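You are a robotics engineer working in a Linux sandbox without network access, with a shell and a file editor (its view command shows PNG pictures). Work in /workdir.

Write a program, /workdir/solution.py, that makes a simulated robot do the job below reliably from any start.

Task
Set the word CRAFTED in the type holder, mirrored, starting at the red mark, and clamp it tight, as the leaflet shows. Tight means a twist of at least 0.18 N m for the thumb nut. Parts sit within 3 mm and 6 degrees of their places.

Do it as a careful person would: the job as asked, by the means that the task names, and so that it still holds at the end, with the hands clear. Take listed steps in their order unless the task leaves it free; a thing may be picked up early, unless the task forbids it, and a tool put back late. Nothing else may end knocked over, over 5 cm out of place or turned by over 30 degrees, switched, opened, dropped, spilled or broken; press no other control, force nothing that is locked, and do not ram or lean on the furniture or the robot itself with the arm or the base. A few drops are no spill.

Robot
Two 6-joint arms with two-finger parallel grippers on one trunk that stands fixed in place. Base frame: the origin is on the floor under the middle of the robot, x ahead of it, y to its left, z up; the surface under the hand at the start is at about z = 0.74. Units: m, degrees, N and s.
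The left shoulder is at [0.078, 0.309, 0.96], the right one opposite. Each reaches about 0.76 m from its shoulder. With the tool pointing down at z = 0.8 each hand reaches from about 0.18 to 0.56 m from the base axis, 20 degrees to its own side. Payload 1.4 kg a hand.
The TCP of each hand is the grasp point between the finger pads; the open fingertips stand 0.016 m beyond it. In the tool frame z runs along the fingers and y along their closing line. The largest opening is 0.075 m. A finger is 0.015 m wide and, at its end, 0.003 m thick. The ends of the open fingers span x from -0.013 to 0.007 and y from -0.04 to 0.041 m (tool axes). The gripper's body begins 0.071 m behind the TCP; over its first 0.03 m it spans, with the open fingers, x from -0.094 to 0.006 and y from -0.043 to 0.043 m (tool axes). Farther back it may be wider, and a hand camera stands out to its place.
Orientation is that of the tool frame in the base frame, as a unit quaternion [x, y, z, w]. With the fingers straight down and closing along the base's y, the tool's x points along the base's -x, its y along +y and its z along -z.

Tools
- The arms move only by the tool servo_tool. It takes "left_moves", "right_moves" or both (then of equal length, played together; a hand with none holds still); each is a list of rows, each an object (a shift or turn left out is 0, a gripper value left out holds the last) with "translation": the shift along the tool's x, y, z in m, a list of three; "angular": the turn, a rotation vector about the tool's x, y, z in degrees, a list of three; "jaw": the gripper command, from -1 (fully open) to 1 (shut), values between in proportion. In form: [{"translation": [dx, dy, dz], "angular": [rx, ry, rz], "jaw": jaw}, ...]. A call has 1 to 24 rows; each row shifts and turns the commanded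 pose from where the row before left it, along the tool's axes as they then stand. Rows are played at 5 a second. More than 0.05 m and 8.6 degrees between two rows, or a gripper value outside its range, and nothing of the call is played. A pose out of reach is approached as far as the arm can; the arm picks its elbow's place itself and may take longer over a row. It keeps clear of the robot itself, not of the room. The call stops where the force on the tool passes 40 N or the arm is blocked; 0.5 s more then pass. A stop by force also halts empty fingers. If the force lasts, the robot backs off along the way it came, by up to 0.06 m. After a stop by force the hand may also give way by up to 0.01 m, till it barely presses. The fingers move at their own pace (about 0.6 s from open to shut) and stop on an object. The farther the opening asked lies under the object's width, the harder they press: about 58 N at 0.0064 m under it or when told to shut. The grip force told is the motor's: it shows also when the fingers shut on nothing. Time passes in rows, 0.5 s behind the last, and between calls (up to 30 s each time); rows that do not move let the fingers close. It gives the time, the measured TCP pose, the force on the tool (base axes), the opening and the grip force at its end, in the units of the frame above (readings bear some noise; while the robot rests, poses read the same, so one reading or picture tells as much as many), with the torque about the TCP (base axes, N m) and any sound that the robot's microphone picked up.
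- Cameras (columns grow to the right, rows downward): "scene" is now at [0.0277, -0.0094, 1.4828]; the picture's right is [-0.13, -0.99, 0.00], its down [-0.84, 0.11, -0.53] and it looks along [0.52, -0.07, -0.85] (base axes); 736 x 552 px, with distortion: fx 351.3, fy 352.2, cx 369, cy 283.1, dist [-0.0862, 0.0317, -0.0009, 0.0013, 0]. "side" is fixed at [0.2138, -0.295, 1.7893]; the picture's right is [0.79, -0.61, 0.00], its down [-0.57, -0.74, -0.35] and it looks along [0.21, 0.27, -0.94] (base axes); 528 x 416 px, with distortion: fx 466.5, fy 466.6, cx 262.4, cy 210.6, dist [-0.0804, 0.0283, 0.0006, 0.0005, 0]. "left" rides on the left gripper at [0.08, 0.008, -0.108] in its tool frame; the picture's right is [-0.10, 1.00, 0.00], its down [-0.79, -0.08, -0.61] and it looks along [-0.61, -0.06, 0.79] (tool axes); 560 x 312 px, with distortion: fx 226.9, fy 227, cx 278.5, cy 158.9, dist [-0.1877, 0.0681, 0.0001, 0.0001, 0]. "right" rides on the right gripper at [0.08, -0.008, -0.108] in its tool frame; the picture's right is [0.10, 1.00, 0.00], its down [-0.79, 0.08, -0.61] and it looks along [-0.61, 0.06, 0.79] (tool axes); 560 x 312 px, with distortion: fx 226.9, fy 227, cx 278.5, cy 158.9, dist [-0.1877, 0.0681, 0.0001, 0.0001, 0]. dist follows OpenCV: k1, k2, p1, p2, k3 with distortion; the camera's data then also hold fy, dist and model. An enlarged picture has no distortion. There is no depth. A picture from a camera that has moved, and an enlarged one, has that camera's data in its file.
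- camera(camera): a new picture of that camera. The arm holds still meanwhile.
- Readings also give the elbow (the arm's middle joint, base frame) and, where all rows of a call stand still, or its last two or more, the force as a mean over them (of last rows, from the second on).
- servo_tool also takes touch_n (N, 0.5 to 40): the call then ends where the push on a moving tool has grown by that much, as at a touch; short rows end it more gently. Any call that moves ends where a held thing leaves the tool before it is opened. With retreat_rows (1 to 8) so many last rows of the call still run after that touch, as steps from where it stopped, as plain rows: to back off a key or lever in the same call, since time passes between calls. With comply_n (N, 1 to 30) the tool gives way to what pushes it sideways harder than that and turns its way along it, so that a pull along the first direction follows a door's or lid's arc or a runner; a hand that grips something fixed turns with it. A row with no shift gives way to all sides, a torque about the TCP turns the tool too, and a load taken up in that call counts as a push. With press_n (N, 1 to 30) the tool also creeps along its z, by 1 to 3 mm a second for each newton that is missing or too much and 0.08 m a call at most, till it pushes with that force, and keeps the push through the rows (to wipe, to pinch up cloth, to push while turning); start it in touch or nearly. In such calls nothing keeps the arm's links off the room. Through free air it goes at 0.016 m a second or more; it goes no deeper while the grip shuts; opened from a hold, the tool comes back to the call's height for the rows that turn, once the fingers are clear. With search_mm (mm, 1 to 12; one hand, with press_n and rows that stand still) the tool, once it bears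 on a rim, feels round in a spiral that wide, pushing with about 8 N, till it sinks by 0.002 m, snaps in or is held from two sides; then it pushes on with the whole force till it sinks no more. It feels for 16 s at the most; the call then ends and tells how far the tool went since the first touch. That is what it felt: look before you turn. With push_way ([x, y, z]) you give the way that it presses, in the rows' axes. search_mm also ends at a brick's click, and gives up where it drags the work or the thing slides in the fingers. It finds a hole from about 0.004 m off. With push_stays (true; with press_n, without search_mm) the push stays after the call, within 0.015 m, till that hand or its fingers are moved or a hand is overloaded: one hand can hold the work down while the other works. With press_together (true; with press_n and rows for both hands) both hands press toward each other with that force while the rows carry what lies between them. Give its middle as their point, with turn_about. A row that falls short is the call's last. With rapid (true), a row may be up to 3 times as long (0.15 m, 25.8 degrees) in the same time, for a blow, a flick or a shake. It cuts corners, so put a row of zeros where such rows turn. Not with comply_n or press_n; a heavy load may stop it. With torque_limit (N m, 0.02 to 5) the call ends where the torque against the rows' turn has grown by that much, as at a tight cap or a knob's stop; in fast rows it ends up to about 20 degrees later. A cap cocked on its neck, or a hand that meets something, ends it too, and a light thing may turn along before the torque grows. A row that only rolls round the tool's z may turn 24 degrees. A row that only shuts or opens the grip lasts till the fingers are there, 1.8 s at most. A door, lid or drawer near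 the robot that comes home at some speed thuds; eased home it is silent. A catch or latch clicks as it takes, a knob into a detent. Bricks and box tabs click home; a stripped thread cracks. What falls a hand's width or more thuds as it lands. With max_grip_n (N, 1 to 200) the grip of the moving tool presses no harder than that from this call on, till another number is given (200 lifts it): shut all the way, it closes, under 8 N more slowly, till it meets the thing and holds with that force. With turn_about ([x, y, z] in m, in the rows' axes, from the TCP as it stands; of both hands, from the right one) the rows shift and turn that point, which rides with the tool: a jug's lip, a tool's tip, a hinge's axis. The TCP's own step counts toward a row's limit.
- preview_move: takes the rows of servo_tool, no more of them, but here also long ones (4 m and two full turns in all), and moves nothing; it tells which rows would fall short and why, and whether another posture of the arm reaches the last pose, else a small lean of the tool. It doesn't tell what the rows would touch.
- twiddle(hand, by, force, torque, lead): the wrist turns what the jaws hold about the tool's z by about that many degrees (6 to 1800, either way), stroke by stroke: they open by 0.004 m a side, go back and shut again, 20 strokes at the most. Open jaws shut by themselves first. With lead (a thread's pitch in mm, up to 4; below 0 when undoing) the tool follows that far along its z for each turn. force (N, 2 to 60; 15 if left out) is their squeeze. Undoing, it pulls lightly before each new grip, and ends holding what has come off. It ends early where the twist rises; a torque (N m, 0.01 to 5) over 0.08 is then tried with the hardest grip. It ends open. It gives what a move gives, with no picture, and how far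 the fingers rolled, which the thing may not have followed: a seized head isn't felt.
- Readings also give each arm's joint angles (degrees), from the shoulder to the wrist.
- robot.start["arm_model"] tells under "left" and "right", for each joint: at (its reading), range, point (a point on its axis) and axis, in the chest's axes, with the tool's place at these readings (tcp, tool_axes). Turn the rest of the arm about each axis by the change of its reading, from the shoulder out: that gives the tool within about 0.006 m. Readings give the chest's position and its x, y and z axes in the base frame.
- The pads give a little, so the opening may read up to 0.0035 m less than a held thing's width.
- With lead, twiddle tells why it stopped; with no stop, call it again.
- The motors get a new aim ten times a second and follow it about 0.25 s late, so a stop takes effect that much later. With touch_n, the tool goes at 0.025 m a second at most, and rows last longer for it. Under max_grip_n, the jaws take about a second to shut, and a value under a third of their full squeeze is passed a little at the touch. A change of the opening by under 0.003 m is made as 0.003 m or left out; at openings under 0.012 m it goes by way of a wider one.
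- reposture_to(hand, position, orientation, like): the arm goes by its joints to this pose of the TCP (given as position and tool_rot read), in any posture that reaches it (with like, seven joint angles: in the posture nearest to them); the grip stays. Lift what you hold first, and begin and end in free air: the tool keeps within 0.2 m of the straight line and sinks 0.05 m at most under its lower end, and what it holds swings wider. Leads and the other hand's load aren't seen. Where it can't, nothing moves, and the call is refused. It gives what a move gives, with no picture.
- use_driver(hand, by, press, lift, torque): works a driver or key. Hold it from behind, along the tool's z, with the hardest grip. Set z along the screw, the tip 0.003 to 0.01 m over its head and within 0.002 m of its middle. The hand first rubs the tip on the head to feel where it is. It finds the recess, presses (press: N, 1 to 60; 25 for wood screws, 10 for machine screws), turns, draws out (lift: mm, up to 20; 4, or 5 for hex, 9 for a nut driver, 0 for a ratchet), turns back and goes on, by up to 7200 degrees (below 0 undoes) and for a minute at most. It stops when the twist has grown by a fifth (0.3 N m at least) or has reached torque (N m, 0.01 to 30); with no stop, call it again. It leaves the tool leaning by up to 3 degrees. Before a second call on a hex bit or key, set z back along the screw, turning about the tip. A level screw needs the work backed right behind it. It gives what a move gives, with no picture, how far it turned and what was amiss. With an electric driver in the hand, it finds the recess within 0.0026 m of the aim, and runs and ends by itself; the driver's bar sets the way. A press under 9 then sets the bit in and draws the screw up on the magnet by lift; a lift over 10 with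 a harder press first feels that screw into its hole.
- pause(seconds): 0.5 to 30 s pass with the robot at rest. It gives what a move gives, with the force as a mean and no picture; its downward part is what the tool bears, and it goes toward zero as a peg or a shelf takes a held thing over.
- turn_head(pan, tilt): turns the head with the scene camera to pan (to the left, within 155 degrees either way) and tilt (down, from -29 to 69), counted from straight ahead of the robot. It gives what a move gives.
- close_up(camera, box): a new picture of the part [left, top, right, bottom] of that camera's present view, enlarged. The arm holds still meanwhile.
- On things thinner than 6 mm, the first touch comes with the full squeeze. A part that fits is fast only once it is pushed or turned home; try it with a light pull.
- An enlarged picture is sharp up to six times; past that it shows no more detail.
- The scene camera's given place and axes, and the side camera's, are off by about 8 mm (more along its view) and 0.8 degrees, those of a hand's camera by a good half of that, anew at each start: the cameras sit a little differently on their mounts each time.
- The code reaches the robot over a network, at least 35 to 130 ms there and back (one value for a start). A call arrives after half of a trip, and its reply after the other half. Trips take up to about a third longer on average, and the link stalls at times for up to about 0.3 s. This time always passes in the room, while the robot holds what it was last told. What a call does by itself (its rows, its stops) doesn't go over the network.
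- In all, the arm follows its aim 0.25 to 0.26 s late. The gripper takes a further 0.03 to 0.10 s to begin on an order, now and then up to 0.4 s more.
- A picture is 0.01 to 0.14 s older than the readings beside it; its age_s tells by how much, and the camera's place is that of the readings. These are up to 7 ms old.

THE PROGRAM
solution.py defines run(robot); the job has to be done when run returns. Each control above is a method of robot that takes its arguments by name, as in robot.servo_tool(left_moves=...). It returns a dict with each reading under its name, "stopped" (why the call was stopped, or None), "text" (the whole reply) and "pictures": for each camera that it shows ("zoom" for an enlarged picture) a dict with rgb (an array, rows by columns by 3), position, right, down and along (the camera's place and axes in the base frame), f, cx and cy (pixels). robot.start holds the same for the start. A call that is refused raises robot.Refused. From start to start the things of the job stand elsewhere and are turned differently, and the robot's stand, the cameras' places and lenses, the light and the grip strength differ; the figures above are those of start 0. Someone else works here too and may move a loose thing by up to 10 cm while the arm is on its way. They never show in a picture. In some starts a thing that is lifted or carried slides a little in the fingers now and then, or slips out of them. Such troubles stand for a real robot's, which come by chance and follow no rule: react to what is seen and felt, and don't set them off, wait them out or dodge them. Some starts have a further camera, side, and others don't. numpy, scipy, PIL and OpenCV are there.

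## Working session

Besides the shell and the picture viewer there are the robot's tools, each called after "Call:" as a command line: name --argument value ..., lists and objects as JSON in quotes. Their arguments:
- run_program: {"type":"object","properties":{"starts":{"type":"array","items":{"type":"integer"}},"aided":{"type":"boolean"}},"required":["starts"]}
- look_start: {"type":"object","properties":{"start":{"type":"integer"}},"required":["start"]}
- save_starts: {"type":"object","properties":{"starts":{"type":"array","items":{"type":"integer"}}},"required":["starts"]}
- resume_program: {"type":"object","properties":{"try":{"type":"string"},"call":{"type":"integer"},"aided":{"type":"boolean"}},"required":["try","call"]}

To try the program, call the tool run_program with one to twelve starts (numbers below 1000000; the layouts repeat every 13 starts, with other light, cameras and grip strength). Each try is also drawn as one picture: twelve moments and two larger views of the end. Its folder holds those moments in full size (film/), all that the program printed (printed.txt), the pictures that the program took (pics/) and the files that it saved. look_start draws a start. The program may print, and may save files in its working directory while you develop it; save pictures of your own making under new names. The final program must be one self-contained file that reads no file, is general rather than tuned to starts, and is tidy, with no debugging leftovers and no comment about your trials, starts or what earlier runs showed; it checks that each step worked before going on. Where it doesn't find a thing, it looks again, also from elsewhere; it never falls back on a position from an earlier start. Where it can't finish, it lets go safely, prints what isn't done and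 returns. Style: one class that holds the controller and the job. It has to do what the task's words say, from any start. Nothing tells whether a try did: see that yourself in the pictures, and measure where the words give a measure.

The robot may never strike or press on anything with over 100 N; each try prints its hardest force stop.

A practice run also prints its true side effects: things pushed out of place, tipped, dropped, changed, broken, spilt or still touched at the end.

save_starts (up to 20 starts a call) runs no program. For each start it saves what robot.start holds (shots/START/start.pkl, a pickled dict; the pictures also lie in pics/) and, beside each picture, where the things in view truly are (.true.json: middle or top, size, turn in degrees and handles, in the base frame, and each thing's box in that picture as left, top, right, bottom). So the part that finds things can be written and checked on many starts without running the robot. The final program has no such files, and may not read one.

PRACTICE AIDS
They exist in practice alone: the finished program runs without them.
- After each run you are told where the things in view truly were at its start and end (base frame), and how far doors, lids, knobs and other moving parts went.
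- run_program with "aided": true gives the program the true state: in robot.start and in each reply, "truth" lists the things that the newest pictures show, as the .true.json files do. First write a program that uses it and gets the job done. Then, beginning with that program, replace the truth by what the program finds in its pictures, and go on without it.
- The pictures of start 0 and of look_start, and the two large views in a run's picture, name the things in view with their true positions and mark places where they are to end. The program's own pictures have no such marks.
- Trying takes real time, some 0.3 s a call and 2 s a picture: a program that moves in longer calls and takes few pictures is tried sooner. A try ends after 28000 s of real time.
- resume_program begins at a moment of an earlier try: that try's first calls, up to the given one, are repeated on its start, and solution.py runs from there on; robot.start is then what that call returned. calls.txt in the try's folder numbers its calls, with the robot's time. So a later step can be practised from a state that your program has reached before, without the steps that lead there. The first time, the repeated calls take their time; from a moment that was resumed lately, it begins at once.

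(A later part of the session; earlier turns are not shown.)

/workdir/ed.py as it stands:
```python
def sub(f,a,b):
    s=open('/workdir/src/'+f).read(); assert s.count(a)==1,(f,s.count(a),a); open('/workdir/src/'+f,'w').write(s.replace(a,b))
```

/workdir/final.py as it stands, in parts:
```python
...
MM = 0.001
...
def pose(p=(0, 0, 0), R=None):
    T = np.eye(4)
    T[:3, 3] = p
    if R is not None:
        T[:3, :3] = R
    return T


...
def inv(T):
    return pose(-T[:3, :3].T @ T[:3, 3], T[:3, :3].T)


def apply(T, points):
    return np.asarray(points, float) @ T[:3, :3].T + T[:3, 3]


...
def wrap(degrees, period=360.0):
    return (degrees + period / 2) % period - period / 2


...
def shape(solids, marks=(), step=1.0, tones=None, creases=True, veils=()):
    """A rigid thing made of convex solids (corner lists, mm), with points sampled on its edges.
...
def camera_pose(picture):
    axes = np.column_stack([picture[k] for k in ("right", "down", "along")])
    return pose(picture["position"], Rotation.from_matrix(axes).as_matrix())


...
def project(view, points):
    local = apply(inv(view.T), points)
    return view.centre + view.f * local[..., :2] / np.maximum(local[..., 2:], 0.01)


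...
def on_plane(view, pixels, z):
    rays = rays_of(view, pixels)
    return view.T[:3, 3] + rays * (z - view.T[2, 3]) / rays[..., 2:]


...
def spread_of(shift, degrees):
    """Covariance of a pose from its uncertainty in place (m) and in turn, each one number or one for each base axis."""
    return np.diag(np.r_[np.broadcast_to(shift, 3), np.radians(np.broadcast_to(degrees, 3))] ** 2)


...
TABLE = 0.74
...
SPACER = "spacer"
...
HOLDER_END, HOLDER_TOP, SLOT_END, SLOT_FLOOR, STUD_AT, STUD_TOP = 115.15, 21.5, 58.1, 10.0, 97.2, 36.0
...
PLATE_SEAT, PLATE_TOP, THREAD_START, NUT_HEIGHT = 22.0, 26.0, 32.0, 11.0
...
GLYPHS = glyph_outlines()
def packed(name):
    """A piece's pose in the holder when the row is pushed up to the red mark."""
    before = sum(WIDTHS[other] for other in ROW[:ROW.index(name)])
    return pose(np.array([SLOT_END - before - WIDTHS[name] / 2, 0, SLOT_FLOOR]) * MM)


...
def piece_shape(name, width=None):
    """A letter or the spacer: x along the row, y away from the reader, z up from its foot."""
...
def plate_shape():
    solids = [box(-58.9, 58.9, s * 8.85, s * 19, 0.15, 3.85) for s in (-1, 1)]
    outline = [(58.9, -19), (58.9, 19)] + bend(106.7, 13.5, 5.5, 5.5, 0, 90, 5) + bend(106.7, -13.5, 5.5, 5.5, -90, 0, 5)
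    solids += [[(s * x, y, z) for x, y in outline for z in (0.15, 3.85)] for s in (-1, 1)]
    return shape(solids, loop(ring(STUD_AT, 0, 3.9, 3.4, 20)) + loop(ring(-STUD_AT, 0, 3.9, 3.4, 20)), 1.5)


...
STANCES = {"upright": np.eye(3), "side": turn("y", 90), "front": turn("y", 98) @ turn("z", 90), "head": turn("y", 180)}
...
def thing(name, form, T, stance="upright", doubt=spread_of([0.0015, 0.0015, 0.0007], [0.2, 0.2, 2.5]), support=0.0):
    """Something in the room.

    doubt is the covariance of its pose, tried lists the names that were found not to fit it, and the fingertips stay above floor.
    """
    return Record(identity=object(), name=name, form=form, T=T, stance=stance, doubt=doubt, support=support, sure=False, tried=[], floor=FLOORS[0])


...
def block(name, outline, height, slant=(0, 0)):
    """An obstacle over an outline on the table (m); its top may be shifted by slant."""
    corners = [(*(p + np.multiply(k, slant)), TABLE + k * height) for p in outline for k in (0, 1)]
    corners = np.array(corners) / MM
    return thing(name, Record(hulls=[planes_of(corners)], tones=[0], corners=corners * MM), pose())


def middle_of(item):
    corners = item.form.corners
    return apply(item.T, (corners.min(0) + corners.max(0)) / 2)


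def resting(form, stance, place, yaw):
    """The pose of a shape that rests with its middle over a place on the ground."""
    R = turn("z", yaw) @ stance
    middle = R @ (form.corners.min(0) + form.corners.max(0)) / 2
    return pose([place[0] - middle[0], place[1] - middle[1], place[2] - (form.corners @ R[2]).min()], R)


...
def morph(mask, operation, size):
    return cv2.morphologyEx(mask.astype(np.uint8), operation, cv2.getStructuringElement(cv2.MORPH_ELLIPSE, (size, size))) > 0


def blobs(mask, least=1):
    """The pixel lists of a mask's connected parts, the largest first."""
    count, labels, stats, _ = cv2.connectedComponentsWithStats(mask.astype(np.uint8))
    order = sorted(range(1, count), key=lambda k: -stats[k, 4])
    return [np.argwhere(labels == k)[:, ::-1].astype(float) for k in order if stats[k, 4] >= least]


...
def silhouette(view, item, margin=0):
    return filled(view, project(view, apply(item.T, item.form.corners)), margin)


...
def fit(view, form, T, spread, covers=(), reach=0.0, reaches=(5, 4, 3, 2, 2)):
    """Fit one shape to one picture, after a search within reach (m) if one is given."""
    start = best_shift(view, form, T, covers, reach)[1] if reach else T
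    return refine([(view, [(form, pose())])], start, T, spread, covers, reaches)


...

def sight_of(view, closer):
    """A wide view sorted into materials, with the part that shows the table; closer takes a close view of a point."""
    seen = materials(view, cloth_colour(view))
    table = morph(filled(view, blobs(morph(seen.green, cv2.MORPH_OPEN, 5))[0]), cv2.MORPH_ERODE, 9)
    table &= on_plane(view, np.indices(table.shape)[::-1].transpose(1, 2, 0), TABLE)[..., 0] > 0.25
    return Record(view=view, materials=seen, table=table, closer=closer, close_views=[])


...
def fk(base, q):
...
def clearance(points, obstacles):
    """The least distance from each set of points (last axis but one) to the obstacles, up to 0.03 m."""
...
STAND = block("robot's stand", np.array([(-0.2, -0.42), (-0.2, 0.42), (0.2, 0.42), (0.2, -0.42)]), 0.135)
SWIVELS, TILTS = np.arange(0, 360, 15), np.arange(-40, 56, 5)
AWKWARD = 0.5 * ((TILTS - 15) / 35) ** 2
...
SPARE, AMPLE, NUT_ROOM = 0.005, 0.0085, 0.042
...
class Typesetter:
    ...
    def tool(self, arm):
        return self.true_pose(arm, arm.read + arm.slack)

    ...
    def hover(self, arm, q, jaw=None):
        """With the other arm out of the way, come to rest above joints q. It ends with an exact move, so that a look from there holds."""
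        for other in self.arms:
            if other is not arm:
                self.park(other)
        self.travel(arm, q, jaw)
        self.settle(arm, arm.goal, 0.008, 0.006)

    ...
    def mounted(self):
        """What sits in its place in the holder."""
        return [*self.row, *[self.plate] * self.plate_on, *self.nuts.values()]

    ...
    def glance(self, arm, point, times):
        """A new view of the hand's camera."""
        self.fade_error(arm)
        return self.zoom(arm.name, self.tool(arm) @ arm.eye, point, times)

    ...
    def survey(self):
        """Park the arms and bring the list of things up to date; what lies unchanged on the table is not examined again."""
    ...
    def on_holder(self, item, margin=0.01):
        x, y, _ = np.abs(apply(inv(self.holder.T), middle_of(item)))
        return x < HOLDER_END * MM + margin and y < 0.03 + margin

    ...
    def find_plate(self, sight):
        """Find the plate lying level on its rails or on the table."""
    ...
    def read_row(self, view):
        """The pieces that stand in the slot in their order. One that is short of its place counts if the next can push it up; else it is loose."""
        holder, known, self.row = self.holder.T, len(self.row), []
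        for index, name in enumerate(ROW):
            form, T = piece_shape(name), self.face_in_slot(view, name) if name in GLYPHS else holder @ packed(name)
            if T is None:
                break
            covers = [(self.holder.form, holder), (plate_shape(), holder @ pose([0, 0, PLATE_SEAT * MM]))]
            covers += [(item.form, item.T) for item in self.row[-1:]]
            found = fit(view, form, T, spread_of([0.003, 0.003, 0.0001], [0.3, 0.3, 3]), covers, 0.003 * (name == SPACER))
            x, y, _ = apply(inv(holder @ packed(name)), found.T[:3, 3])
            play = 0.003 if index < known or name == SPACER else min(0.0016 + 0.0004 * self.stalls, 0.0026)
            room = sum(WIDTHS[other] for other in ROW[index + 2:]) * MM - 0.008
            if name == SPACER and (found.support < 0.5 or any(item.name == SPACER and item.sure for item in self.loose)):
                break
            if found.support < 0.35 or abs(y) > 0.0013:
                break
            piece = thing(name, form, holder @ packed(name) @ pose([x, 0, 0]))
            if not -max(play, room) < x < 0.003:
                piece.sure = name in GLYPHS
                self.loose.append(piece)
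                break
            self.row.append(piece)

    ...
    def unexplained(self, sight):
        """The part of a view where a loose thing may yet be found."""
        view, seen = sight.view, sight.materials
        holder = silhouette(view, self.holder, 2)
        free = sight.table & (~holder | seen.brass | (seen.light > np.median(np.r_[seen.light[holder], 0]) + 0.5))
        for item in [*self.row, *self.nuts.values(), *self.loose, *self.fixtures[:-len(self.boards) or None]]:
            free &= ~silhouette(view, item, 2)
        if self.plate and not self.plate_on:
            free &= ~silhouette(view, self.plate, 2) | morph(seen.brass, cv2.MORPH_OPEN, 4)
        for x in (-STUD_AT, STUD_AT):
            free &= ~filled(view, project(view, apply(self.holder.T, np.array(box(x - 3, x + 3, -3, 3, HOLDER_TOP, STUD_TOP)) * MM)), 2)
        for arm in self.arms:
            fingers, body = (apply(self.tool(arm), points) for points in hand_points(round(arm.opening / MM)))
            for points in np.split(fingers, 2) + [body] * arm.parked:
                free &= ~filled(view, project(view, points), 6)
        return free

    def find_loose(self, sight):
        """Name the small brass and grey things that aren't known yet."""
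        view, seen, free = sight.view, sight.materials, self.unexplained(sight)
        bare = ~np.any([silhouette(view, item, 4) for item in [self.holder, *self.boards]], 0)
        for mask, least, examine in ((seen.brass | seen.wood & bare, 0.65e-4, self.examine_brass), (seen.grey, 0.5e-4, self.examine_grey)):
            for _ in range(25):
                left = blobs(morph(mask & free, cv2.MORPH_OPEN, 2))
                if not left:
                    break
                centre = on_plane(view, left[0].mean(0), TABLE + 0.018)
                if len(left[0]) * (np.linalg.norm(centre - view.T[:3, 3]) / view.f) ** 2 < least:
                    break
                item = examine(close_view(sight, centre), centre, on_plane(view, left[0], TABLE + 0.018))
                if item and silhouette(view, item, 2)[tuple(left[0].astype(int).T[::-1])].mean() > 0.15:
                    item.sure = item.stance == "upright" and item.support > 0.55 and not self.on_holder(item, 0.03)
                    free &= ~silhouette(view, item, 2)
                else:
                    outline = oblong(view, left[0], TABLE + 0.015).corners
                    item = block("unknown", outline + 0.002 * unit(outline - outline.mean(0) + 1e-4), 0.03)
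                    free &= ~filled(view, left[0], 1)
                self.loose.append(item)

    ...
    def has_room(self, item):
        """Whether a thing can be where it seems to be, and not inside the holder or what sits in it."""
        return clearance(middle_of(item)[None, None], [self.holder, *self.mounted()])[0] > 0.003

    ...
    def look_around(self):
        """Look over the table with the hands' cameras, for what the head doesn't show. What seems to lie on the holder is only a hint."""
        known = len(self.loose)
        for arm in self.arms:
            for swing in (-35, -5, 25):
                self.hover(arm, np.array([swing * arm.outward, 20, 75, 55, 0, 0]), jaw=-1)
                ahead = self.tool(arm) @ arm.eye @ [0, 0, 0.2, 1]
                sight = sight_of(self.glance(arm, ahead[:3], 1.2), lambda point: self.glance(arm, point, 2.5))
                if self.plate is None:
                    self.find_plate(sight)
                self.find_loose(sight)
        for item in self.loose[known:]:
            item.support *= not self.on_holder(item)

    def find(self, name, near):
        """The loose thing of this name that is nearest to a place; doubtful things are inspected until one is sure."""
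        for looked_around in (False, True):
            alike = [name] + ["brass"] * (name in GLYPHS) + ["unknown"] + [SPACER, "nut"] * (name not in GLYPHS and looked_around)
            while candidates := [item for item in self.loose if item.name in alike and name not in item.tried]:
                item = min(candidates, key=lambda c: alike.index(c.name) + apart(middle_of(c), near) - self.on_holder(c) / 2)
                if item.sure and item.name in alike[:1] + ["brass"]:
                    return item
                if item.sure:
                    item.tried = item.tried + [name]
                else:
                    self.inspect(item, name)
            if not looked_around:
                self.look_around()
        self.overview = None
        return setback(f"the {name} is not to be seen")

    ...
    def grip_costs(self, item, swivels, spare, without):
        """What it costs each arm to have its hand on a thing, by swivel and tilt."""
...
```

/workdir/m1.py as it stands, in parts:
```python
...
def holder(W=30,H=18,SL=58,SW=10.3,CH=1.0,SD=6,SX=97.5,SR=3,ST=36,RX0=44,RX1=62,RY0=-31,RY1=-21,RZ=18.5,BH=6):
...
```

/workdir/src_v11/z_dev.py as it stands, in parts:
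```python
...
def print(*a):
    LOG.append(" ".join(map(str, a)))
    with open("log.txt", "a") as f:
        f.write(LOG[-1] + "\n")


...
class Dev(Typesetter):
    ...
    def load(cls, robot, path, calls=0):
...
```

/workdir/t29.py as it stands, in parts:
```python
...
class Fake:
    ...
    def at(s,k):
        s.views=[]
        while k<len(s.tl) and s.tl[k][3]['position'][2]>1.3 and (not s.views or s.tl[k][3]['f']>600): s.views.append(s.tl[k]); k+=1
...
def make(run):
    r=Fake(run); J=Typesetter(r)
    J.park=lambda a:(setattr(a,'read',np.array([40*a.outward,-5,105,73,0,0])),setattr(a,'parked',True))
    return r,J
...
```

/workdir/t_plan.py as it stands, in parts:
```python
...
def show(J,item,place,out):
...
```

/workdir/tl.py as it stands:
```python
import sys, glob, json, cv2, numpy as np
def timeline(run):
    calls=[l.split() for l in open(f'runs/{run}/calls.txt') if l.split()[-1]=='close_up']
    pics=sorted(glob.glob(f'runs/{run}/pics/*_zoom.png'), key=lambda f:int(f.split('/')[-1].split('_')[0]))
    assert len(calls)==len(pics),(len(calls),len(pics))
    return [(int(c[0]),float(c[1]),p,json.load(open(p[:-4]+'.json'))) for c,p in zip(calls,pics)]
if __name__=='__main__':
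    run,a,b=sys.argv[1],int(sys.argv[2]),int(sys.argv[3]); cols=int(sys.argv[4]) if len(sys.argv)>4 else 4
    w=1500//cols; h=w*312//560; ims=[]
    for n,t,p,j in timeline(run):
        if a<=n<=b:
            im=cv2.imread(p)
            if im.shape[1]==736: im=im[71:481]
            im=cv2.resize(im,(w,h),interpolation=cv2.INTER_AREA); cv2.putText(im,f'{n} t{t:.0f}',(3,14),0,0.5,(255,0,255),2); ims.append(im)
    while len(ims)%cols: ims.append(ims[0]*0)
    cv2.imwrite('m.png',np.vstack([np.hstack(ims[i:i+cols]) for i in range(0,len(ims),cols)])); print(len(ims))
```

View /workdir/m.png

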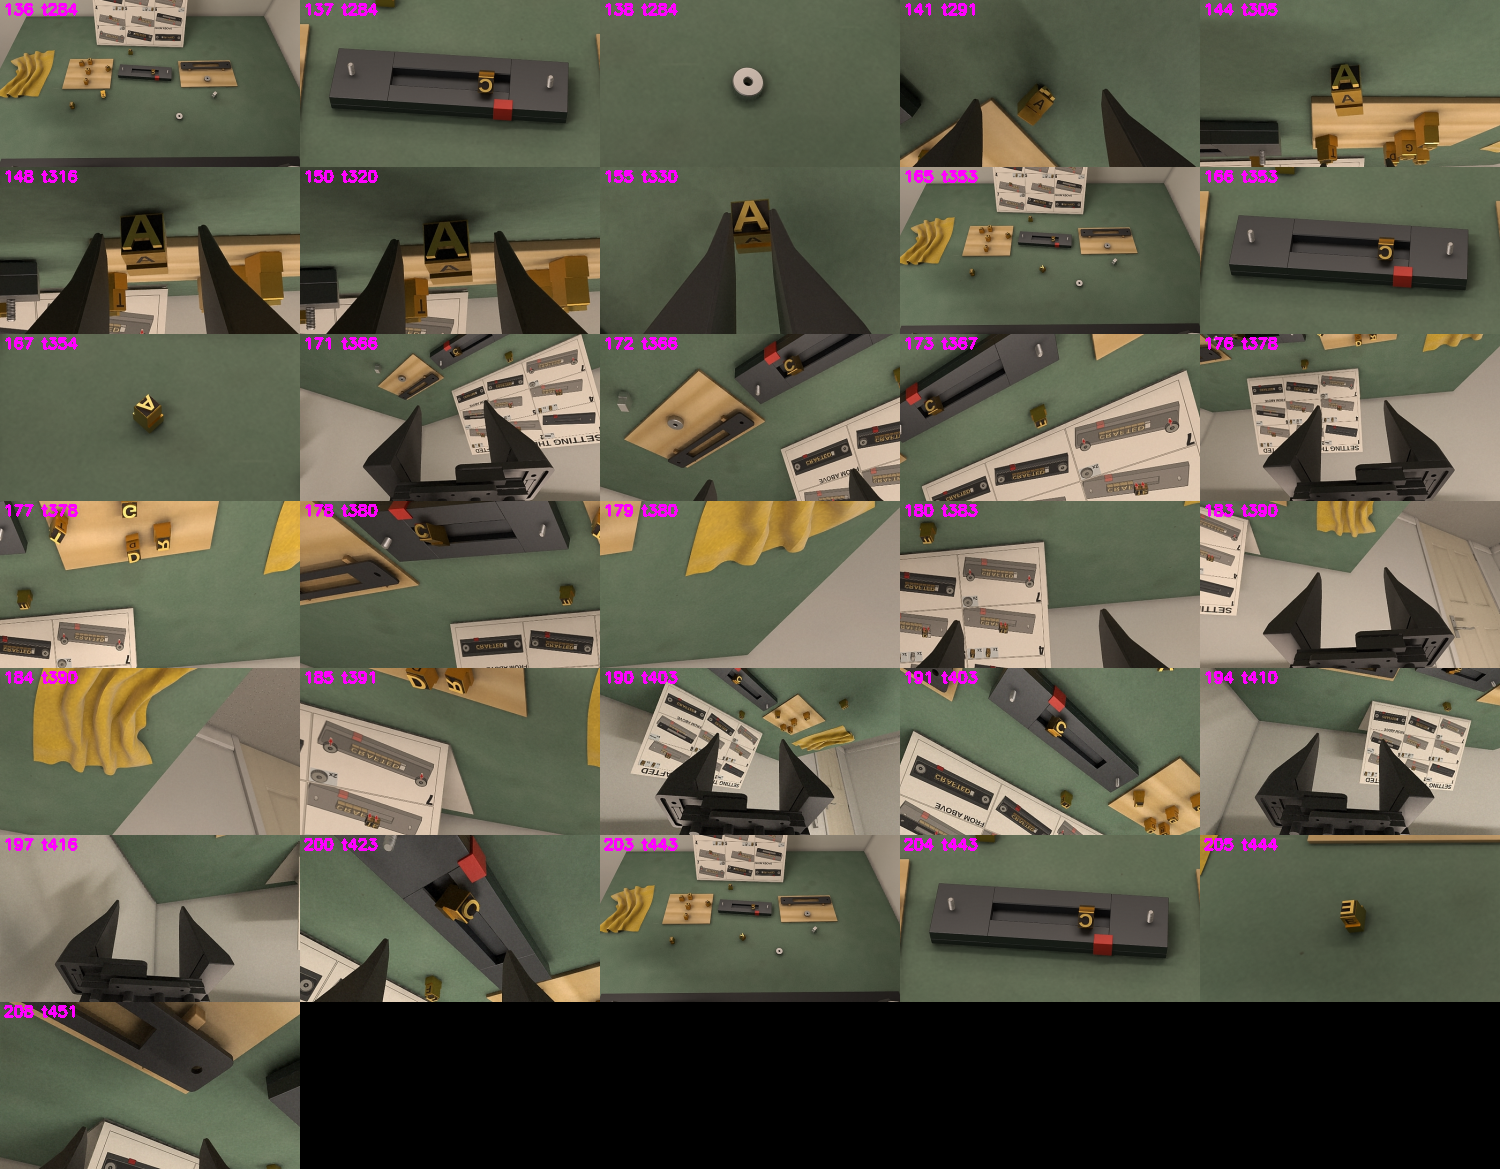

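```bash
cd /workdir && cat > t35.py <<'EOF'
import sys; a=sys.argv[1:]; sys.argv=['x']
from t29 import *
run=a[0]; r,J=make(run)
orig=J.find_loose
def fl(sight):
    global S,F
    S=sight; J.loose=[]; F=J.unexplained(sight); orig(sight)
J.find_loose=fl
for k in r.wides:
    n=r.tl[k][0]
    if k==r.wides[0] or n==int(a[1]):
        r.at(k); J.survey()
v,m=S.view,S.materials
im=v.rgb.astype(np.uint8)[:,:,::-1].copy(); o=im.copy()
o[~F]//=2; o[m.brass&F]=(255,0,255); o[m.grey&F]=(255,255,0)
for p in project(v,np.array([(x,y,z) for x in (0.2,) for y in np.arange(-.42,.43,.04) for z in (TABLE,TABLE+0.135)]+[(0.25,y,TABLE) for y in np.arange(-.42,.43,.02)])): cv2.circle(im,tuple(int(c) for c in p),1,(0,0,255),-1)
cv2.imwrite('m.png',np.hstack([im,o]))
for b in blobs(morph(m.brass&F,cv2.MORPH_OPEN,2)):
    c=on_plane(v,b.mean(0),TABLE+0.018); print(c.round(3),len(b),round(len(b)*(np.linalg.norm(c-v.T[:3,3])/v.f)**2*1e4,2))
EOF
python3 t35.py 074_start152 165; cp m.png m1.png; python3 t35.py 074_start145 354; python3 -c "
import cv2,numpy as np
cv2.imwrite('m.png',np.vstack([cv2.imread('m1.png'),cv2.imread('m.png')]))"
```

```text
[0.541 0.27  0.758] 152 5.25
[0.585 0.306 0.758] 147 5.48
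[0.593 0.271 0.758] 135 4.97
[0.556 0.186 0.758] 129 4.34
[0.488 0.27  0.758] 129 4.19
[0.377 0.304 0.758] 124 3.68
[0.391 0.029 0.758] 93 2.46
[0.65  0.093 0.758] 84 3.1
[ 0.55  -0.012  0.758] 13 0.42
[0.611 0.278 0.758] 10 0.38
[0.558 0.277 0.758] 3 0.11
[ 0.539 -0.009  0.758] 3 0.09
[0.5   0.279 0.758] 3 0.1
[0.512 0.274 0.758] 132 5.42
[0.46  0.282 0.758] 121 4.71
[0.571 0.206 0.758] 111 4.7
[0.485 0.323 0.758] 111 4.58
[0.497 0.177 0.758] 106 4.05
[0.558 0.136 0.758] 83 3.37
[0.527 0.282 0.758] 5 0.21
[0.588 0.213 0.758] 3 0.13
[0.472 0.292 0.758] 3 0.12
```

View /workdir/m.png

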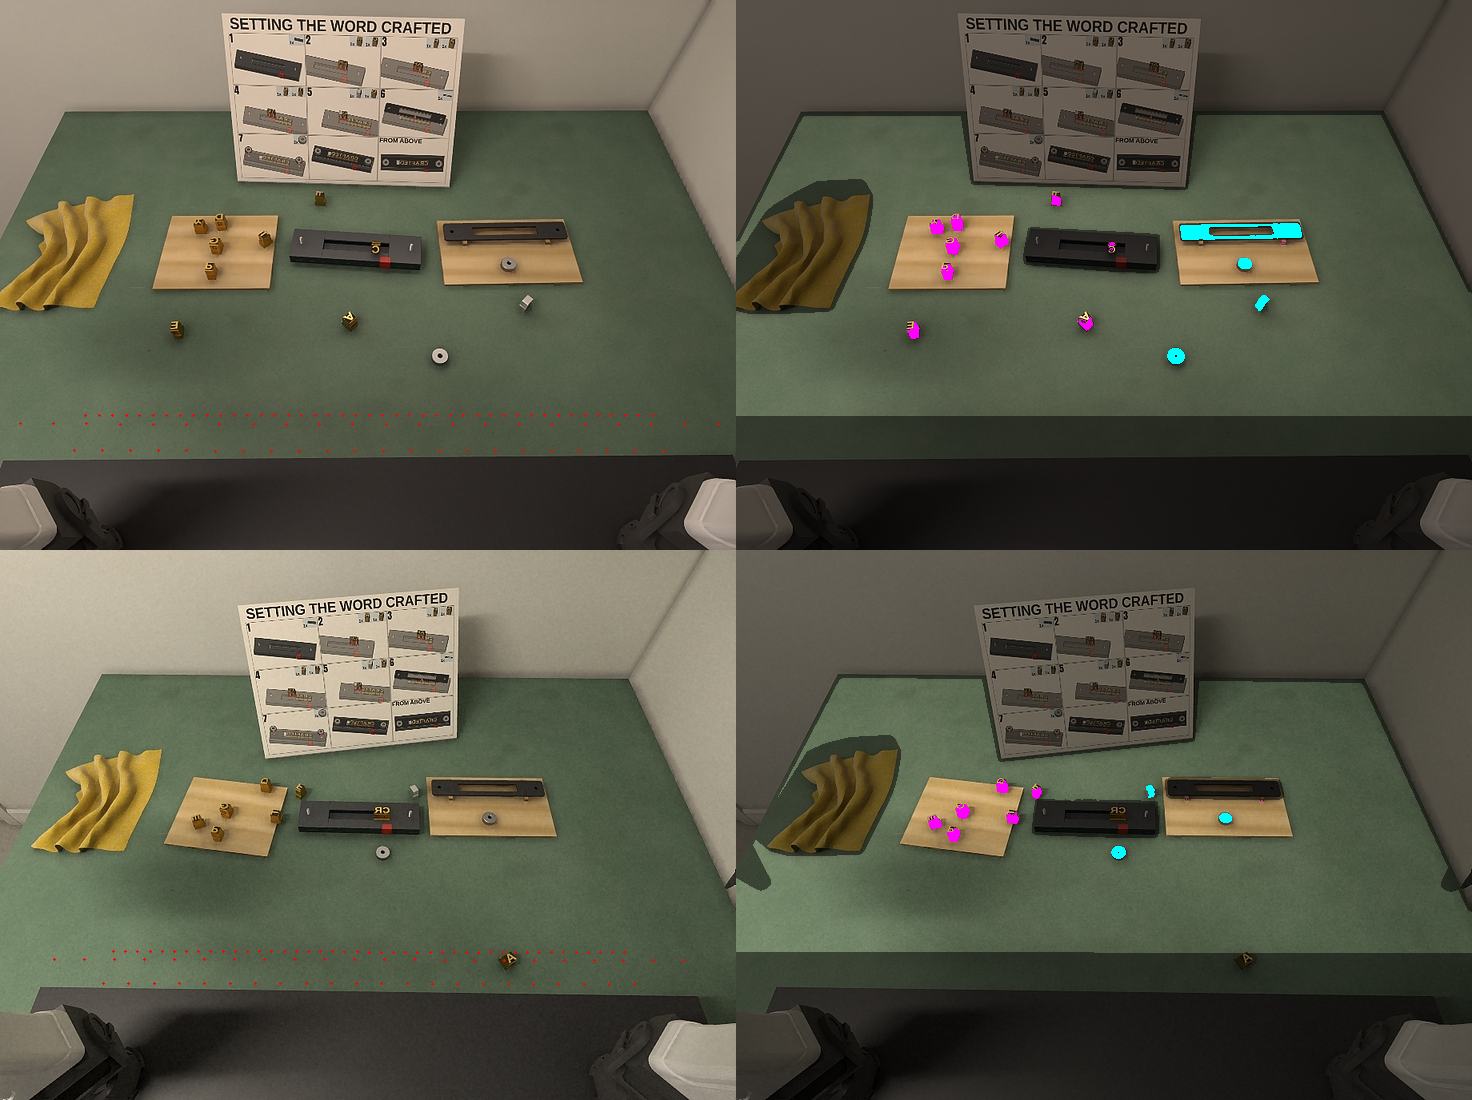

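```bash
cd /workdir && nproc; ls shots | head -100 | tr '\n' ' '; cat > t36.py <<'EOF'
import pickle,glob,numpy as np,cv2
exec(open('final.py').read())
rows=[];ims=[]
for f in sorted(glob.glob('shots/*/start.pkl')):
    s=pickle.load(open(f,'rb')); P=s['pictures']
    if 'side' not in P: continue
    out=[]
    for cam in ('scene','side'):
        p=P[cam]; T=camera_pose(p); K=np.array([[p['f'],0,p['cx']],[0,p['fy'],p['cy']],[0,0,1]])
        # sample along x at z=0.85 for y=0
        xs=np.arange(0.26,0.08,-0.001); res=[]
        for y in (-0.1,-0.05,0,0.05,0.1):
            pts=np.array([(x,y,0.85) for x in xs]); loc=apply(inv(T),pts)
            px=cv2.projectPoints(loc,np.zeros(3),np.zeros(3),K,np.array(p['dist']))[0][:,0]
            ok=(px[:,0]>0)&(px[:,0]<p['rgb'].shape[1]-1)&(px[:,1]>0)&(px[:,1]<p['rgb'].shape[0]-1)
            if not ok.any(): continue
            c=cv2.GaussianBlur(p['rgb'].astype(np.float32),(0,0),1)[px[ok,1].astype(int),px[ok,0].astype(int)]
            g=np.log(c[:,1]+4)-np.log(c[:,0]+4); k=np.argmin(g[4:]-g[:-4])+2
            res.append(xs[ok][k])
        out.append((np.median(res),T[0,3],T[2,3]))
    (xa,ca,za),(xb,cb,zb)=out
    # intersect
    sa,sb=(xa-ca)/(0.85-za),(xb-cb)/(0.85-zb); dz=(xb-xa)/(sa-sb)
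    rows.append((xa,xb,xa+sa*dz,0.85+dz))
    if len(ims)<3: ims.append(P['side']['rgb'][:,:,::-1])
r=np.array(rows); print(len(r),np.median(r,0),r.std(0)); print(r[:15].round(3))
cv2.imwrite('m.png',np.hstack(ims))
EOF
python3 t36.py
```

```text
2
0 1 10 11 12 16 2 200 201 202 203 204 205 206 207 208 209 210 211 212 213 214 215 216 217 218 219 220 221 222 223 224 225 226 227 228 229 230 231 232 233 234 235 236 237 238 239 24 240 241 242 243 244 245 246 247 248 249 250 251 252 253 254 255 256 257 258 259 3 4 5 6 7 8 9 75 [0.164      0.185      0.16980984 0.81498948] [0.00824863 0.02244183 0.01163489 0.04858629]
[[0.155 0.164 0.162 0.815]
 [0.167 0.197 0.175 0.812]
 [0.148 0.187 0.157 0.8  ]
 [0.157 0.153 0.149 0.886]
 [0.169 0.165 0.164 0.872]
 [0.151 0.162 0.188 0.667]
 [0.158 0.154 0.153 0.872]
 [0.18  0.213 0.188 0.815]
 [0.171 0.157 0.16  0.901]
 [0.155 0.179 0.164 0.804]
 [0.167 0.206 0.177 0.806]
 [0.162 0.21  0.174 0.79 ]
 [0.163 0.175 0.175 0.795]
 [0.173 0.172 0.173 0.851]
 [0.163 0.188 0.17  0.818]]
```

View /workdir/m.png

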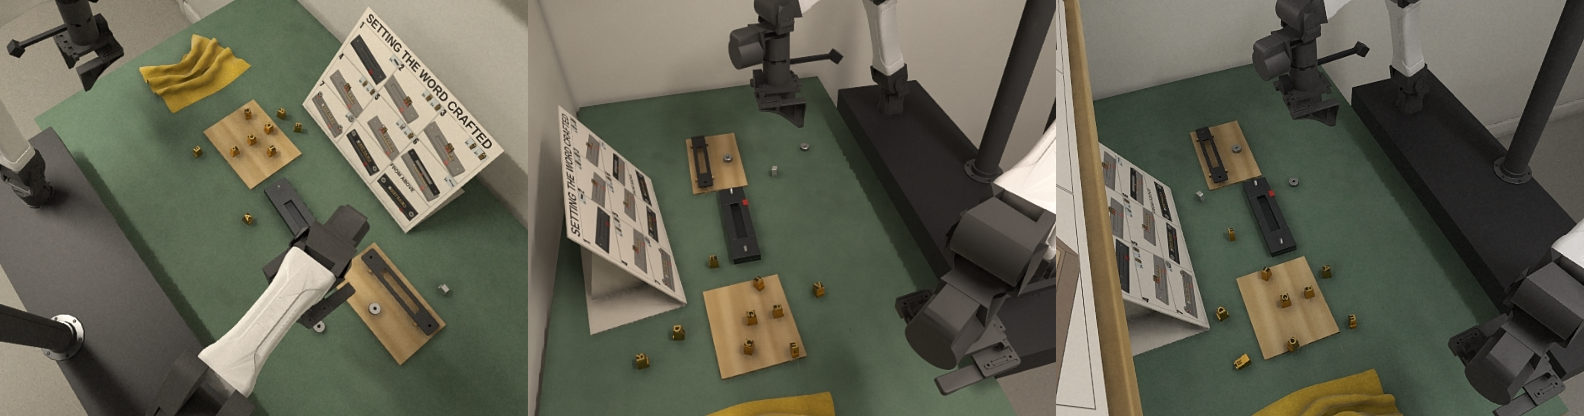

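```bash
cd /workdir && cat > t37.py <<'EOF'
import sys; a=sys.argv[1:]; sys.argv=['x']
from t29 import *
import t29
r,J=make('074_start145'); r.at(r.wides[0]); J.survey()
J.loose=[]
for front in (0.2,0.18):
    t29.STAND=block("robot's stand", np.array([(-0.2, -0.42), (-0.2, 0.42), (front, 0.42), (front, -0.42)]), 0.135)
    for stance in ('upright','side','front'):
      for x in (0.21,0.235,0.26,0.29):
        s=''
        for y in (-0.22,0.0,0.1):
            for yaw in range(0,360,30):
                name='A' if stance=='upright' else 'brass'
                f=piece_shape(name); it=thing(name,f,resting(f,STANCES[stance],(x,y,TABLE),yaw),stance)
                picks=J.grip_costs(it,SWIVELS,SPARE,it)+np.array([0,3,4,np.inf])[np.abs(wrap(SWIVELS,90)).astype(int)//15,None]
                m=picks.min(); s+='.' if not np.isfinite(m) else str(min(int(m),9))
            s+=' '
        print(front,stance,x,s,flush=True)
EOF
time python3 t37.py
```

```text
0.2 upright 0.21 ......1..... ......1..... ......1..... 
0.2 upright 0.235 000000000000 000000000000 000000000000 
0.2 upright 0.26 000000000000 000000000000 000000000000 
0.2 upright 0.29 000000000000 000000000000 000000000000 
0.2 side 0.21 0........... 0........... 0........... 
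0.2 side 0.235 000001110000 000001110000 000001110000 
0.2 side 0.26 000000000000 000000000000 000000000000 
0.2 side 0.29 000000000000 000000000000 000000000000 
0.2 front 0.21 0........... 0........... 0........... 
0.2 front 0.235 000002320000 000002320000 000002320000 
0.2 front 0.26 000000000000 000000000000 000000000000 
0.2 front 0.29 000000000000 000000000000 000000000000 
0.18 upright 0.21 000000000001 000000000000 000000000000 
0.18 upright 0.235 000000000000 000000000000 000000000000 
0.18 upright 0.26 000000000000 000000000000 000000000000 
0.18 upright 0.29 000000000000 000000000000 000000000000 
0.18 side 0.21 000003130000 000003130000 000003130000 
0.18 side 0.235 000000000000 000000000000 000000000000 
0.18 side 0.26 000000000000 000000000000 000000000000 
0.18 side 0.29 000000000000 000000000000 000000000000 
0.18 front 0.21 000013331000 000013331000 000013331000 
0.18 front 0.235 000000000000 000000000000 000000000000 
0.18 front 0.26 000000000000 000000000000 000000000000 
0.18 front 0.29 000000000000 000000000000 000000000000 
real	1m50.337s
user	1m44.134s
sys	0m0.609s
```

```bash
cd /workdir && cat ed.py && cat > /tmp/e1.py <<'EOF'
import sys; sys.path.insert(0,'/workdir')
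from ed import sub
sub('c_find.py','''def sight_of(view, closer):
    """A wide view sorted into materials, with the part that shows the table; closer takes a close view of a point."""''','''def sight_of(view, closer, margin=2):
    """A wide view sorted into materials, with the part that shows the table.

    closer takes a close view of a point, and known things may show by margin (pixels) beside their places.
    """''')
sub('c_find.py','[..., 0] > 0.25\n    return Record(view=view, materials=seen, table=table, closer=closer, close_views=[])','[..., 0] > 0.215\n    return Record(view=view, materials=seen, table=table, closer=closer, margin=margin, close_views=[])')
sub('f_survey.py','''        holder = silhouette(view, self.holder, 2)
''','''        holder = silhouette(view, self.holder, sight.margin)
''')
sub('f_survey.py','''            free &= ~silhouette(view, item, 2)
        if self.plate and not self.plate_on:
            free &= ~silhouette(view, self.plate, 2) | morph(seen.brass, cv2.MORPH_OPEN, 4)''','''            free &= ~silhouette(view, item, sight.margin)
        if self.plate and not self.plate_on:
            free &= ~silhouette(view, self.plate, sight.margin) | morph(seen.brass, cv2.MORPH_OPEN, 4)''')
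sub('f_survey.py','''HOLDER_TOP, STUD_TOP)) * MM)), 2)''','''HOLDER_TOP, STUD_TOP)) * MM)), sight.margin)''')
sub('f_survey.py','''        bare = ~np.any([silhouette(view, item, 4) for item in [self.holder, *self.boards]], 0)
''','''        bare = ~np.any([morph(seen.red, cv2.MORPH_DILATE, 5)] + [silhouette(view, board, sight.margin + 2) for board in self.boards], 0)
''')
sub('f_survey.py','''        """Look over the table with the hands' cameras, for what the head doesn't show. What seems to lie on the holder is only a hint."""
        known = len(self.loose)
        for arm in self.arms:
            for swing in (-35, -5, 25):
                self.hover(arm, np.array([swing * arm.outward, 20, 75, 55, 0, 0]), jaw=-1)
                ahead = self.tool(arm) @ arm.eye @ [0, 0, 0.2, 1]
                sight = sight_of(self.glance(arm, ahead[:3], 1.2), lambda point: self.glance(arm, point, 2.5))
                if self.plate is None:
                    self.find_plate(sight)
                self.find_loose(sight)
        for item in self.loose[known:]:
            item.support *= not self.on_holder(item)
''','''        """Look over the table with the hands' cameras, for what the head doesn't show. The finds are hints that last until the next survey."""
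        known, self.overview = len(self.loose), None
        for arm, swing, posture in product(self.arms, (-40, -10, 20), LOOKOUTS):
            self.hover(arm, np.array([swing * arm.outward, *posture, 0, 0]), jaw=-1)
            ahead = apply(self.tool(arm) @ arm.eye, [0, -0.05, 0.2])
            sight = sight_of(self.glance(arm, ahead, 1.4), lambda point: self.glance(arm, point, 2.5), 10)
            if self.plate is None:
                self.find_plate(sight)
            self.find_loose(sight)
        for item in self.loose[known:]:
            item.support, item.sure = 0.0, False
''')
sub('f_survey.py','''        """The loose thing of this name that is nearest to a place; doubtful things are inspected until one is sure."""
        for looked_around in (False, True):
            alike = [name] + ["brass"] * (name in GLYPHS) + ["unknown"] + [SPACER, "nut"] * (name not in GLYPHS and looked_around)''','''        """The loose thing of this name that is nearest to a place; doubtful things are inspected until one is sure.

        If none is, the head surveys afresh; only if that doesn't help do the hands look around.
        """
        for widely in (False, True):
            if widely and self.stalls % 2:
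                self.look_around()
            alike = [name] + ["brass"] * (name in GLYPHS) + ["unknown"] + [SPACER, "nut"] * (name not in GLYPHS and widely)''')
sub('f_survey.py','''            if not looked_around:
                self.look_around()
''','')
sub('f_survey.py','''        """Whether a thing can be where it seems to be, and not inside the holder or what sits in it."""
        return clearance(middle_of(item)[None, None], [self.holder, *self.mounted()])[0] > 0.003''','''        """Whether a thing can be where it seems to be, and not inside the holder, what sits in it, or the leaflet."""
        solids = [self.holder, *self.mounted(), *(other for other in self.fixtures if other.name == "leaflet")]
        return clearance(middle_of(item)[None, None], solids)[0] > 0.003''')
sub('e_job.py','''SWIVELS, TILTS =''','''LOOKOUTS = ((12, 100, 78), (24, 80, 68))
SWIVELS, TILTS =''')
EOF
python3 /tmp/e1.py && python3 build.py && python3 chk.py && cat > t38.py <<'EOF'
exec(open('final.py').read())
b=np.array([0.06,0.3,0.96]); eye=pose([0.08,0.008,-0.108])
for p in LOOKOUTS:
    T=fk(b,np.array([0,*p,0,0])); print(T[:3,3].round(3),(T@eye)[:3,3].round(3), np.degrees(np.arcsin(T[0,2])).round())
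EOF
python3 t38.py; cat build.py; cat mk.sh; cat exp_fresh.py
```

```text
def sub(f,a,b):
    s=open('/workdir/src/'+f).read(); assert s.count(a)==1,(f,s.count(a),a); open('/workdir/src/'+f,'w').write(s.replace(a,b))
2079 lines; longest 152
unused top: ['__init__']
dups []
unused local examine_grey {'_points'}
[0.3   0.3   0.953] [0.239 0.308 1.073] -10.0
[0.43  0.3   0.956] [0.335 0.308 1.052] 8.0
"""Builds final.py: the sources without the development notes."""
import ast, glob, sys
text = open('src/head.txt').read() + "".join(open(f).read() for f in sorted(glob.glob('src/[a-y]_*.py')))
lines = [l for l in text.split("\n") if not l.strip().startswith(("self.note(", "self.note2("))]
text = "\n".join(lines).rstrip("\n") + "\n\n\ndef run(robot):\n    Typesetter(robot).work()\n"
ast.parse(text)
open('final.py', 'w').write(text)
print(len(lines), "lines; longest", max(map(len, lines)))
#!/bin/sh
cat src/[a-y]_*.py src/z_dev.py ${1:-exp.py} > solution.py
python3 -m py_compile solution.py


class Done(Exception):
    pass


class Short(Dev):
    def survey(self):
        super().survey()
        if len(self.row) == 8:
            raise Done


def run(robot):
    robot.start['pictures'] = {c: robot.camera(camera=c)['pictures'][c] for c in ('scene', 'left', 'right')}
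    J = Short(robot)
    with suppress(Done):
        J.work()
    J.verdict()
    builtins.print("\n".join(l[:150] for l in LOG if " face " not in l and "EXTRA" not in l)[-2500:])
```

```bash
cd /workdir && cat > t39.py <<'EOF'
import sys; a=sys.argv[1:]; sys.argv=['x']
from t29 import *
import t29
for run in a:
    r,J=make(run); out=[]; sp=[]; edge=[]
    def fl(sight):
        view,seen=sight.view,sight.materials
        J.loose=[i for i in J.loose]; free=J.unexplained(sight)
        hol=silhouette(view,J.holder,4)
        bare=~np.any([morph(seen.red, cv2.MORPH_DILATE, 5)] + [silhouette(view, board, 4) for board in J.boards], 0)
        res=[]
        for m in (seen.brass|seen.wood&bare&~hol, seen.brass|seen.wood&bare):
            bs=[b for b in blobs(morph(m&free,cv2.MORPH_OPEN,2)) if hol[int(b[:,1].mean()),int(b[:,0].mean())]]
            res.append(round(len(bs[0])*(np.linalg.norm(on_plane(view,bs[0].mean(0),TABLE+.018)-view.T[:3,3])/view.f)**2*1e4,2) if bs else 0)
        if max(res)>0.3: out.append((n,len(J.row),*res))
        X=on_plane(view,np.indices(free.shape)[::-1].transpose(1,2,0),TABLE)
        strip=(np.abs(X[...,1])<0.25)&(X[...,0]<0.25)&(X[...,0]>0.1)&~morph(seen.green,cv2.MORPH_CLOSE,3)
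        bs=blobs(morph(strip,cv2.MORPH_OPEN,3))
        if bs: edge.append(X[bs[0][:,1].astype(int),bs[0][:,0].astype(int),0].max())
    J.find_loose=fl
    J.find_plate=lambda s:None
    rp=J.read_plate
    def read_plate(sight,close):
        form, seat, covers = plate_shape(), J.holder.T @ pose([0, 0, PLATE_SEAT * MM]), [(item.form, item.T) for item in J.row]
        J.plate_on=fit(close, form, seat, spread_of(0.0003, 0.2), covers, reaches=(3, 2, 2)).support > 0.48
        J.plate=thing('plate',form,seat) if J.plate_on else None
    J.read_plate=read_plate
    rr=J.read_row
    def read_row(v):
        rr(v)
        if len(J.row)>=7:
            h=J.holder.T; covers=[(J.holder.form,h),(plate_shape(),h@pose([0,0,PLATE_SEAT*MM])),(J.row[6].form,J.row[6].T)]
            sp.append(round(fit(v,piece_shape(SPACER),h@packed(SPACER),spread_of([0.003,0.003,0.0001],[0.3,0.3,3]),covers,0.003).support,2))
    J.read_row=read_row
    for k in r.wides:
        n=r.tl[k][0]; r.at(k)
        try: J.survey()
        except InterruptedError as e: print(e)
    print(run,'edge',np.round(np.median(edge),3),'spacer',sp,'blobs',out,flush=True)
EOF
export OMP_NUM_THREADS=1 OPENBLAS_NUM_THREADS=1; cd runs; A=$(ls -d 074_*); B=$(ls -d 071_*); cd ..; (timeout 560 python3 t39.py $A > a.txt 2>&1 &) ; timeout 560 python3 t39.py $B > b.txt 2>&1; sleep 15; cat a.txt b.txt
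```

```text
074_start142 edge 0.187 spacer [0.39, 0.79] blobs []
074_start143 edge 0.183 spacer [0.7] blobs []
074_start144 edge 0.199 spacer [0.38, 0.7] blobs []
074_start145 edge 0.192 spacer [] blobs []
074_start146 edge 0.192 spacer [0.42, 0.33, 0.74] blobs []
074_start147 edge 0.188 spacer [0.32, 0.65] blobs []
074_start148 edge 0.166 spacer [0.38, 0.32, 0.62] blobs []
074_start149 edge 0.203 spacer [0.41, 0.81] blobs []
074_start150 edge 0.197 spacer [0.34, 0.81] blobs []
074_start151 edge 0.199 spacer [0.43, 0.75] blobs []
071_start130 edge 0.199 spacer [0.35, 0.67] blobs []
071_start131 edge 0.19 spacer [0.33, 0.77] blobs []
071_start132 edge 0.182 spacer [0.39, 0.35, 0.7] blobs []
071_start133 edge 0.185 spacer [0.35, 0.77] blobs []
071_start134 edge 0.193 spacer [0.34, 0.72] blobs []
071_start135 edge 0.196 spacer [0.38, 0.36, 0.37, 0.72] blobs []
071_start136 edge 0.201 spacer [0.36, 0.35, 0.76] blobs []
071_start137 edge 0.191 spacer [0.36, 0.67] blobs []
071_start138 edge 0.186 spacer [0.36, 0.76] blobs []
071_start139 edge 0.199 spacer [0.45, 0.44, 0.86] blobs []
071_start140 edge 0.178 spacer [0.39, 0.61] blobs []
071_start141 edge 0.17 spacer [0.37, 0.69] blobs []
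```

```bash
cd /workdir && python3 - <<'EOF'
from ed import sub
sub('f_survey.py','''            if name == SPACER and (found.support < 0.5 or any(item.name == SPACER and item.sure for item in self.loose)):
                break
            if found.support < 0.35 or abs(y) > 0.0013:
                break
''','''            elsewhere = any(item.name == name and item.sure for item in self.loose)
            if found.support < (0.35 if name in GLYPHS else 0.58 if elsewhere else 0.5) or abs(y) > 0.0013:
                break
''')
EOF
python3 build.py; export OMP_NUM_THREADS=1 OPENBLAS_NUM_THREADS=1; (timeout 200 python3 t29.py final.py 074_start145 354 354 | tail -1 > a.txt &); timeout 300 python3 t29.py final.py 074_start152 0 250 | sed -e "s/('[EGRDPTF]', 'u', \[[^]]*\], [0-9.]*, '')//g" | cut -c1-500; cat a.txt
```

```text
2078 lines; longest 152
7 0 False 0 [('brass', 'h', [0.435, 0.194, 0.755], 0.59, ''), , , , ('C', 'u', [0.56, 0.365, 0.761], 0.91, ''), , , , , ('nut', 'u', [0.34, -0.11, 0.745], 0.66, ''), ('nut', 'u', [0.511, -0.244, 0.751], 0.75, ''), ('spacer', 'u', [0.433, -0.261, 0.752], 0.78, '')]
71 0 False 0 [('brass', 'f', [0.435, 0.192, 0.749], 0.62, ''), , , , , , , , ('C', 'u', [0.381, -0.001, 0.755], 0.94, ''), ('nut', 'u', [0.34, -0.11, 0.745], 0.63, ''), ('nut', 'u', [0.511, -0.244, 0.751], 0.71, ''), ('spacer', 'u', [0.433, -0.261, 0.752], 0.77, '')]
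115 0 False 0 [('brass', 'f', [0.435, 0.192, 0.749], 0.62, ''), , , , , , , , ('nut', 'u', [0.34, -0.11, 0.745], 0.63, ''), ('nut', 'u', [0.511, -0.244, 0.751], 0.71, ''), ('spacer', 'u', [0.433, -0.261, 0.752], 0.77, '')]
136 0 False 0 [('brass', 'f', [0.435, 0.192, 0.749], 0.62, ''), , , , , , , , ('nut', 'u', [0.511, -0.244, 0.751], 0.71, ''), ('spacer', 'u', [0.433, -0.261, 0.752], 0.77, ''), ('brass', 's', [0.538, -0.009, 0.757], 0.48, 'ON'), ('nut', 'u', [0.34, -0.11, 0.745], 0.69, '')]
165 0 False 0 [, , , , , , , ('nut', 'u', [0.511, -0.244, 0.751], 0.71, ''), ('spacer', 'u', [0.433, -0.261, 0.752], 0.77, ''), ('nut', 'u', [0.34, -0.11, 0.745], 0.69, ''), ('A', 'u', [0.398, 0.032, 0.755], 0.95, '')]
203 0 False 0 [, , , , , , ('nut', 'u', [0.511, -0.244, 0.751], 0.71, ''), ('spacer', 'u', [0.433, -0.261, 0.752], 0.77, ''), ('nut', 'u', [0.34, -0.11, 0.745], 0.69, ''), ('A', 'u', [0.398, 0.032, 0.755], 0.95, ''), , ('brass', 'f', [0.538, -0.011, 0.76], 0.49, 'ON')]
248 0 False 0 [, , , , , , ('nut', 'u', [0.511, -0.244, 0.751], 0.71, ''), ('spacer', 'u', [0.433, -0.261, 0.752], 0.77, ''), ('nut', 'u', [0.34, -0.11, 0.745], 0.69, ''), ('A', 'u', [0.398, 0.032, 0.755], 0.95, ''), , ('brass', 'f', [0.538, -0.011, 0.76], 0.52, 'ON')]
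354 2 False 0 [('unknown', 'u', [0.233, -0.221, 0.755], 0.0, ''), ('G', 'u', [0.515, 0.277, 0.761], 0.94, ''), ('P', 'u', [0.463, 0.284, 0.761], 0.9, ''), ('F', 'u', [0.565, 0.138, 0.755], 0.92, ''), ('D', 'u', [0.576, 0.208, 0.761], 1.04, ''), ('E', 'u', [0.489, 0.326, 0.761], 0.83, ''), ('T', 'u', [0.501, 0.179, 0.761], 0.77, ''), ('nut', 'u', [0.43, -0.024, 0.745], 0.64, ''), ('nut', 'u', [0.504, -0.232, 0.751], 0.68, ''), ('spacer', 'u', [0.566, -0.089, 0.752], 0.77, '')]
074_start153 edge 0.186 spacer [0.34, 0.64] blobs []
```

```bash
cd /workdir && export OMP_NUM_THREADS=1 OPENBLAS_NUM_THREADS=1; sed -i 's/if max(res)>0.3/if max(res)>0.15/' t39.py; cd runs; A=$(ls -d 066_* | head -6); cd ..; (timeout 400 python3 t39.py $A > a.txt 2>&1 &); timeout 400 python3 t39.py 074_start152 071_start136 074_start144 074_start147; cat a.txt
```

```text
074_start152 edge 0.193 spacer [0.41, 0.44, 0.4, 0.83] blobs [(115, 0, np.float64(0.42), np.float64(0.58)), (136, 0, np.float64(0.51), np.float64(0.67)), (165, 0, np.float64(0.42), np.float64(0.58)), (203, 0, np.float64(0.51), np.float64(0.67)), (248, 0, np.float64(0.51), np.float64(0.67))]
071_start136 edge 0.201 spacer [0.36, 0.35, 0.76] blobs []
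074_start144 edge 0.199 spacer [0.38, 0.7] blobs []
074_start147 edge 0.188 spacer [0.32, 0.65] blobs []
066_start118 edge 0.188 spacer [0.36, 0.37, 0.66] blobs []
066_start119 edge 0.177 spacer [0.29, 0.31, 0.77] blobs []
066_start120 edge 0.202 spacer [0.37, 0.77] blobs []
066_start121 edge 0.184 spacer [0.34, 0.72] blobs []
066_start122 edge 0.172 spacer [0.34, 0.33, 0.73] blobs []
066_start123 edge 0.192 spacer [0.38, 0.68] blobs []
```

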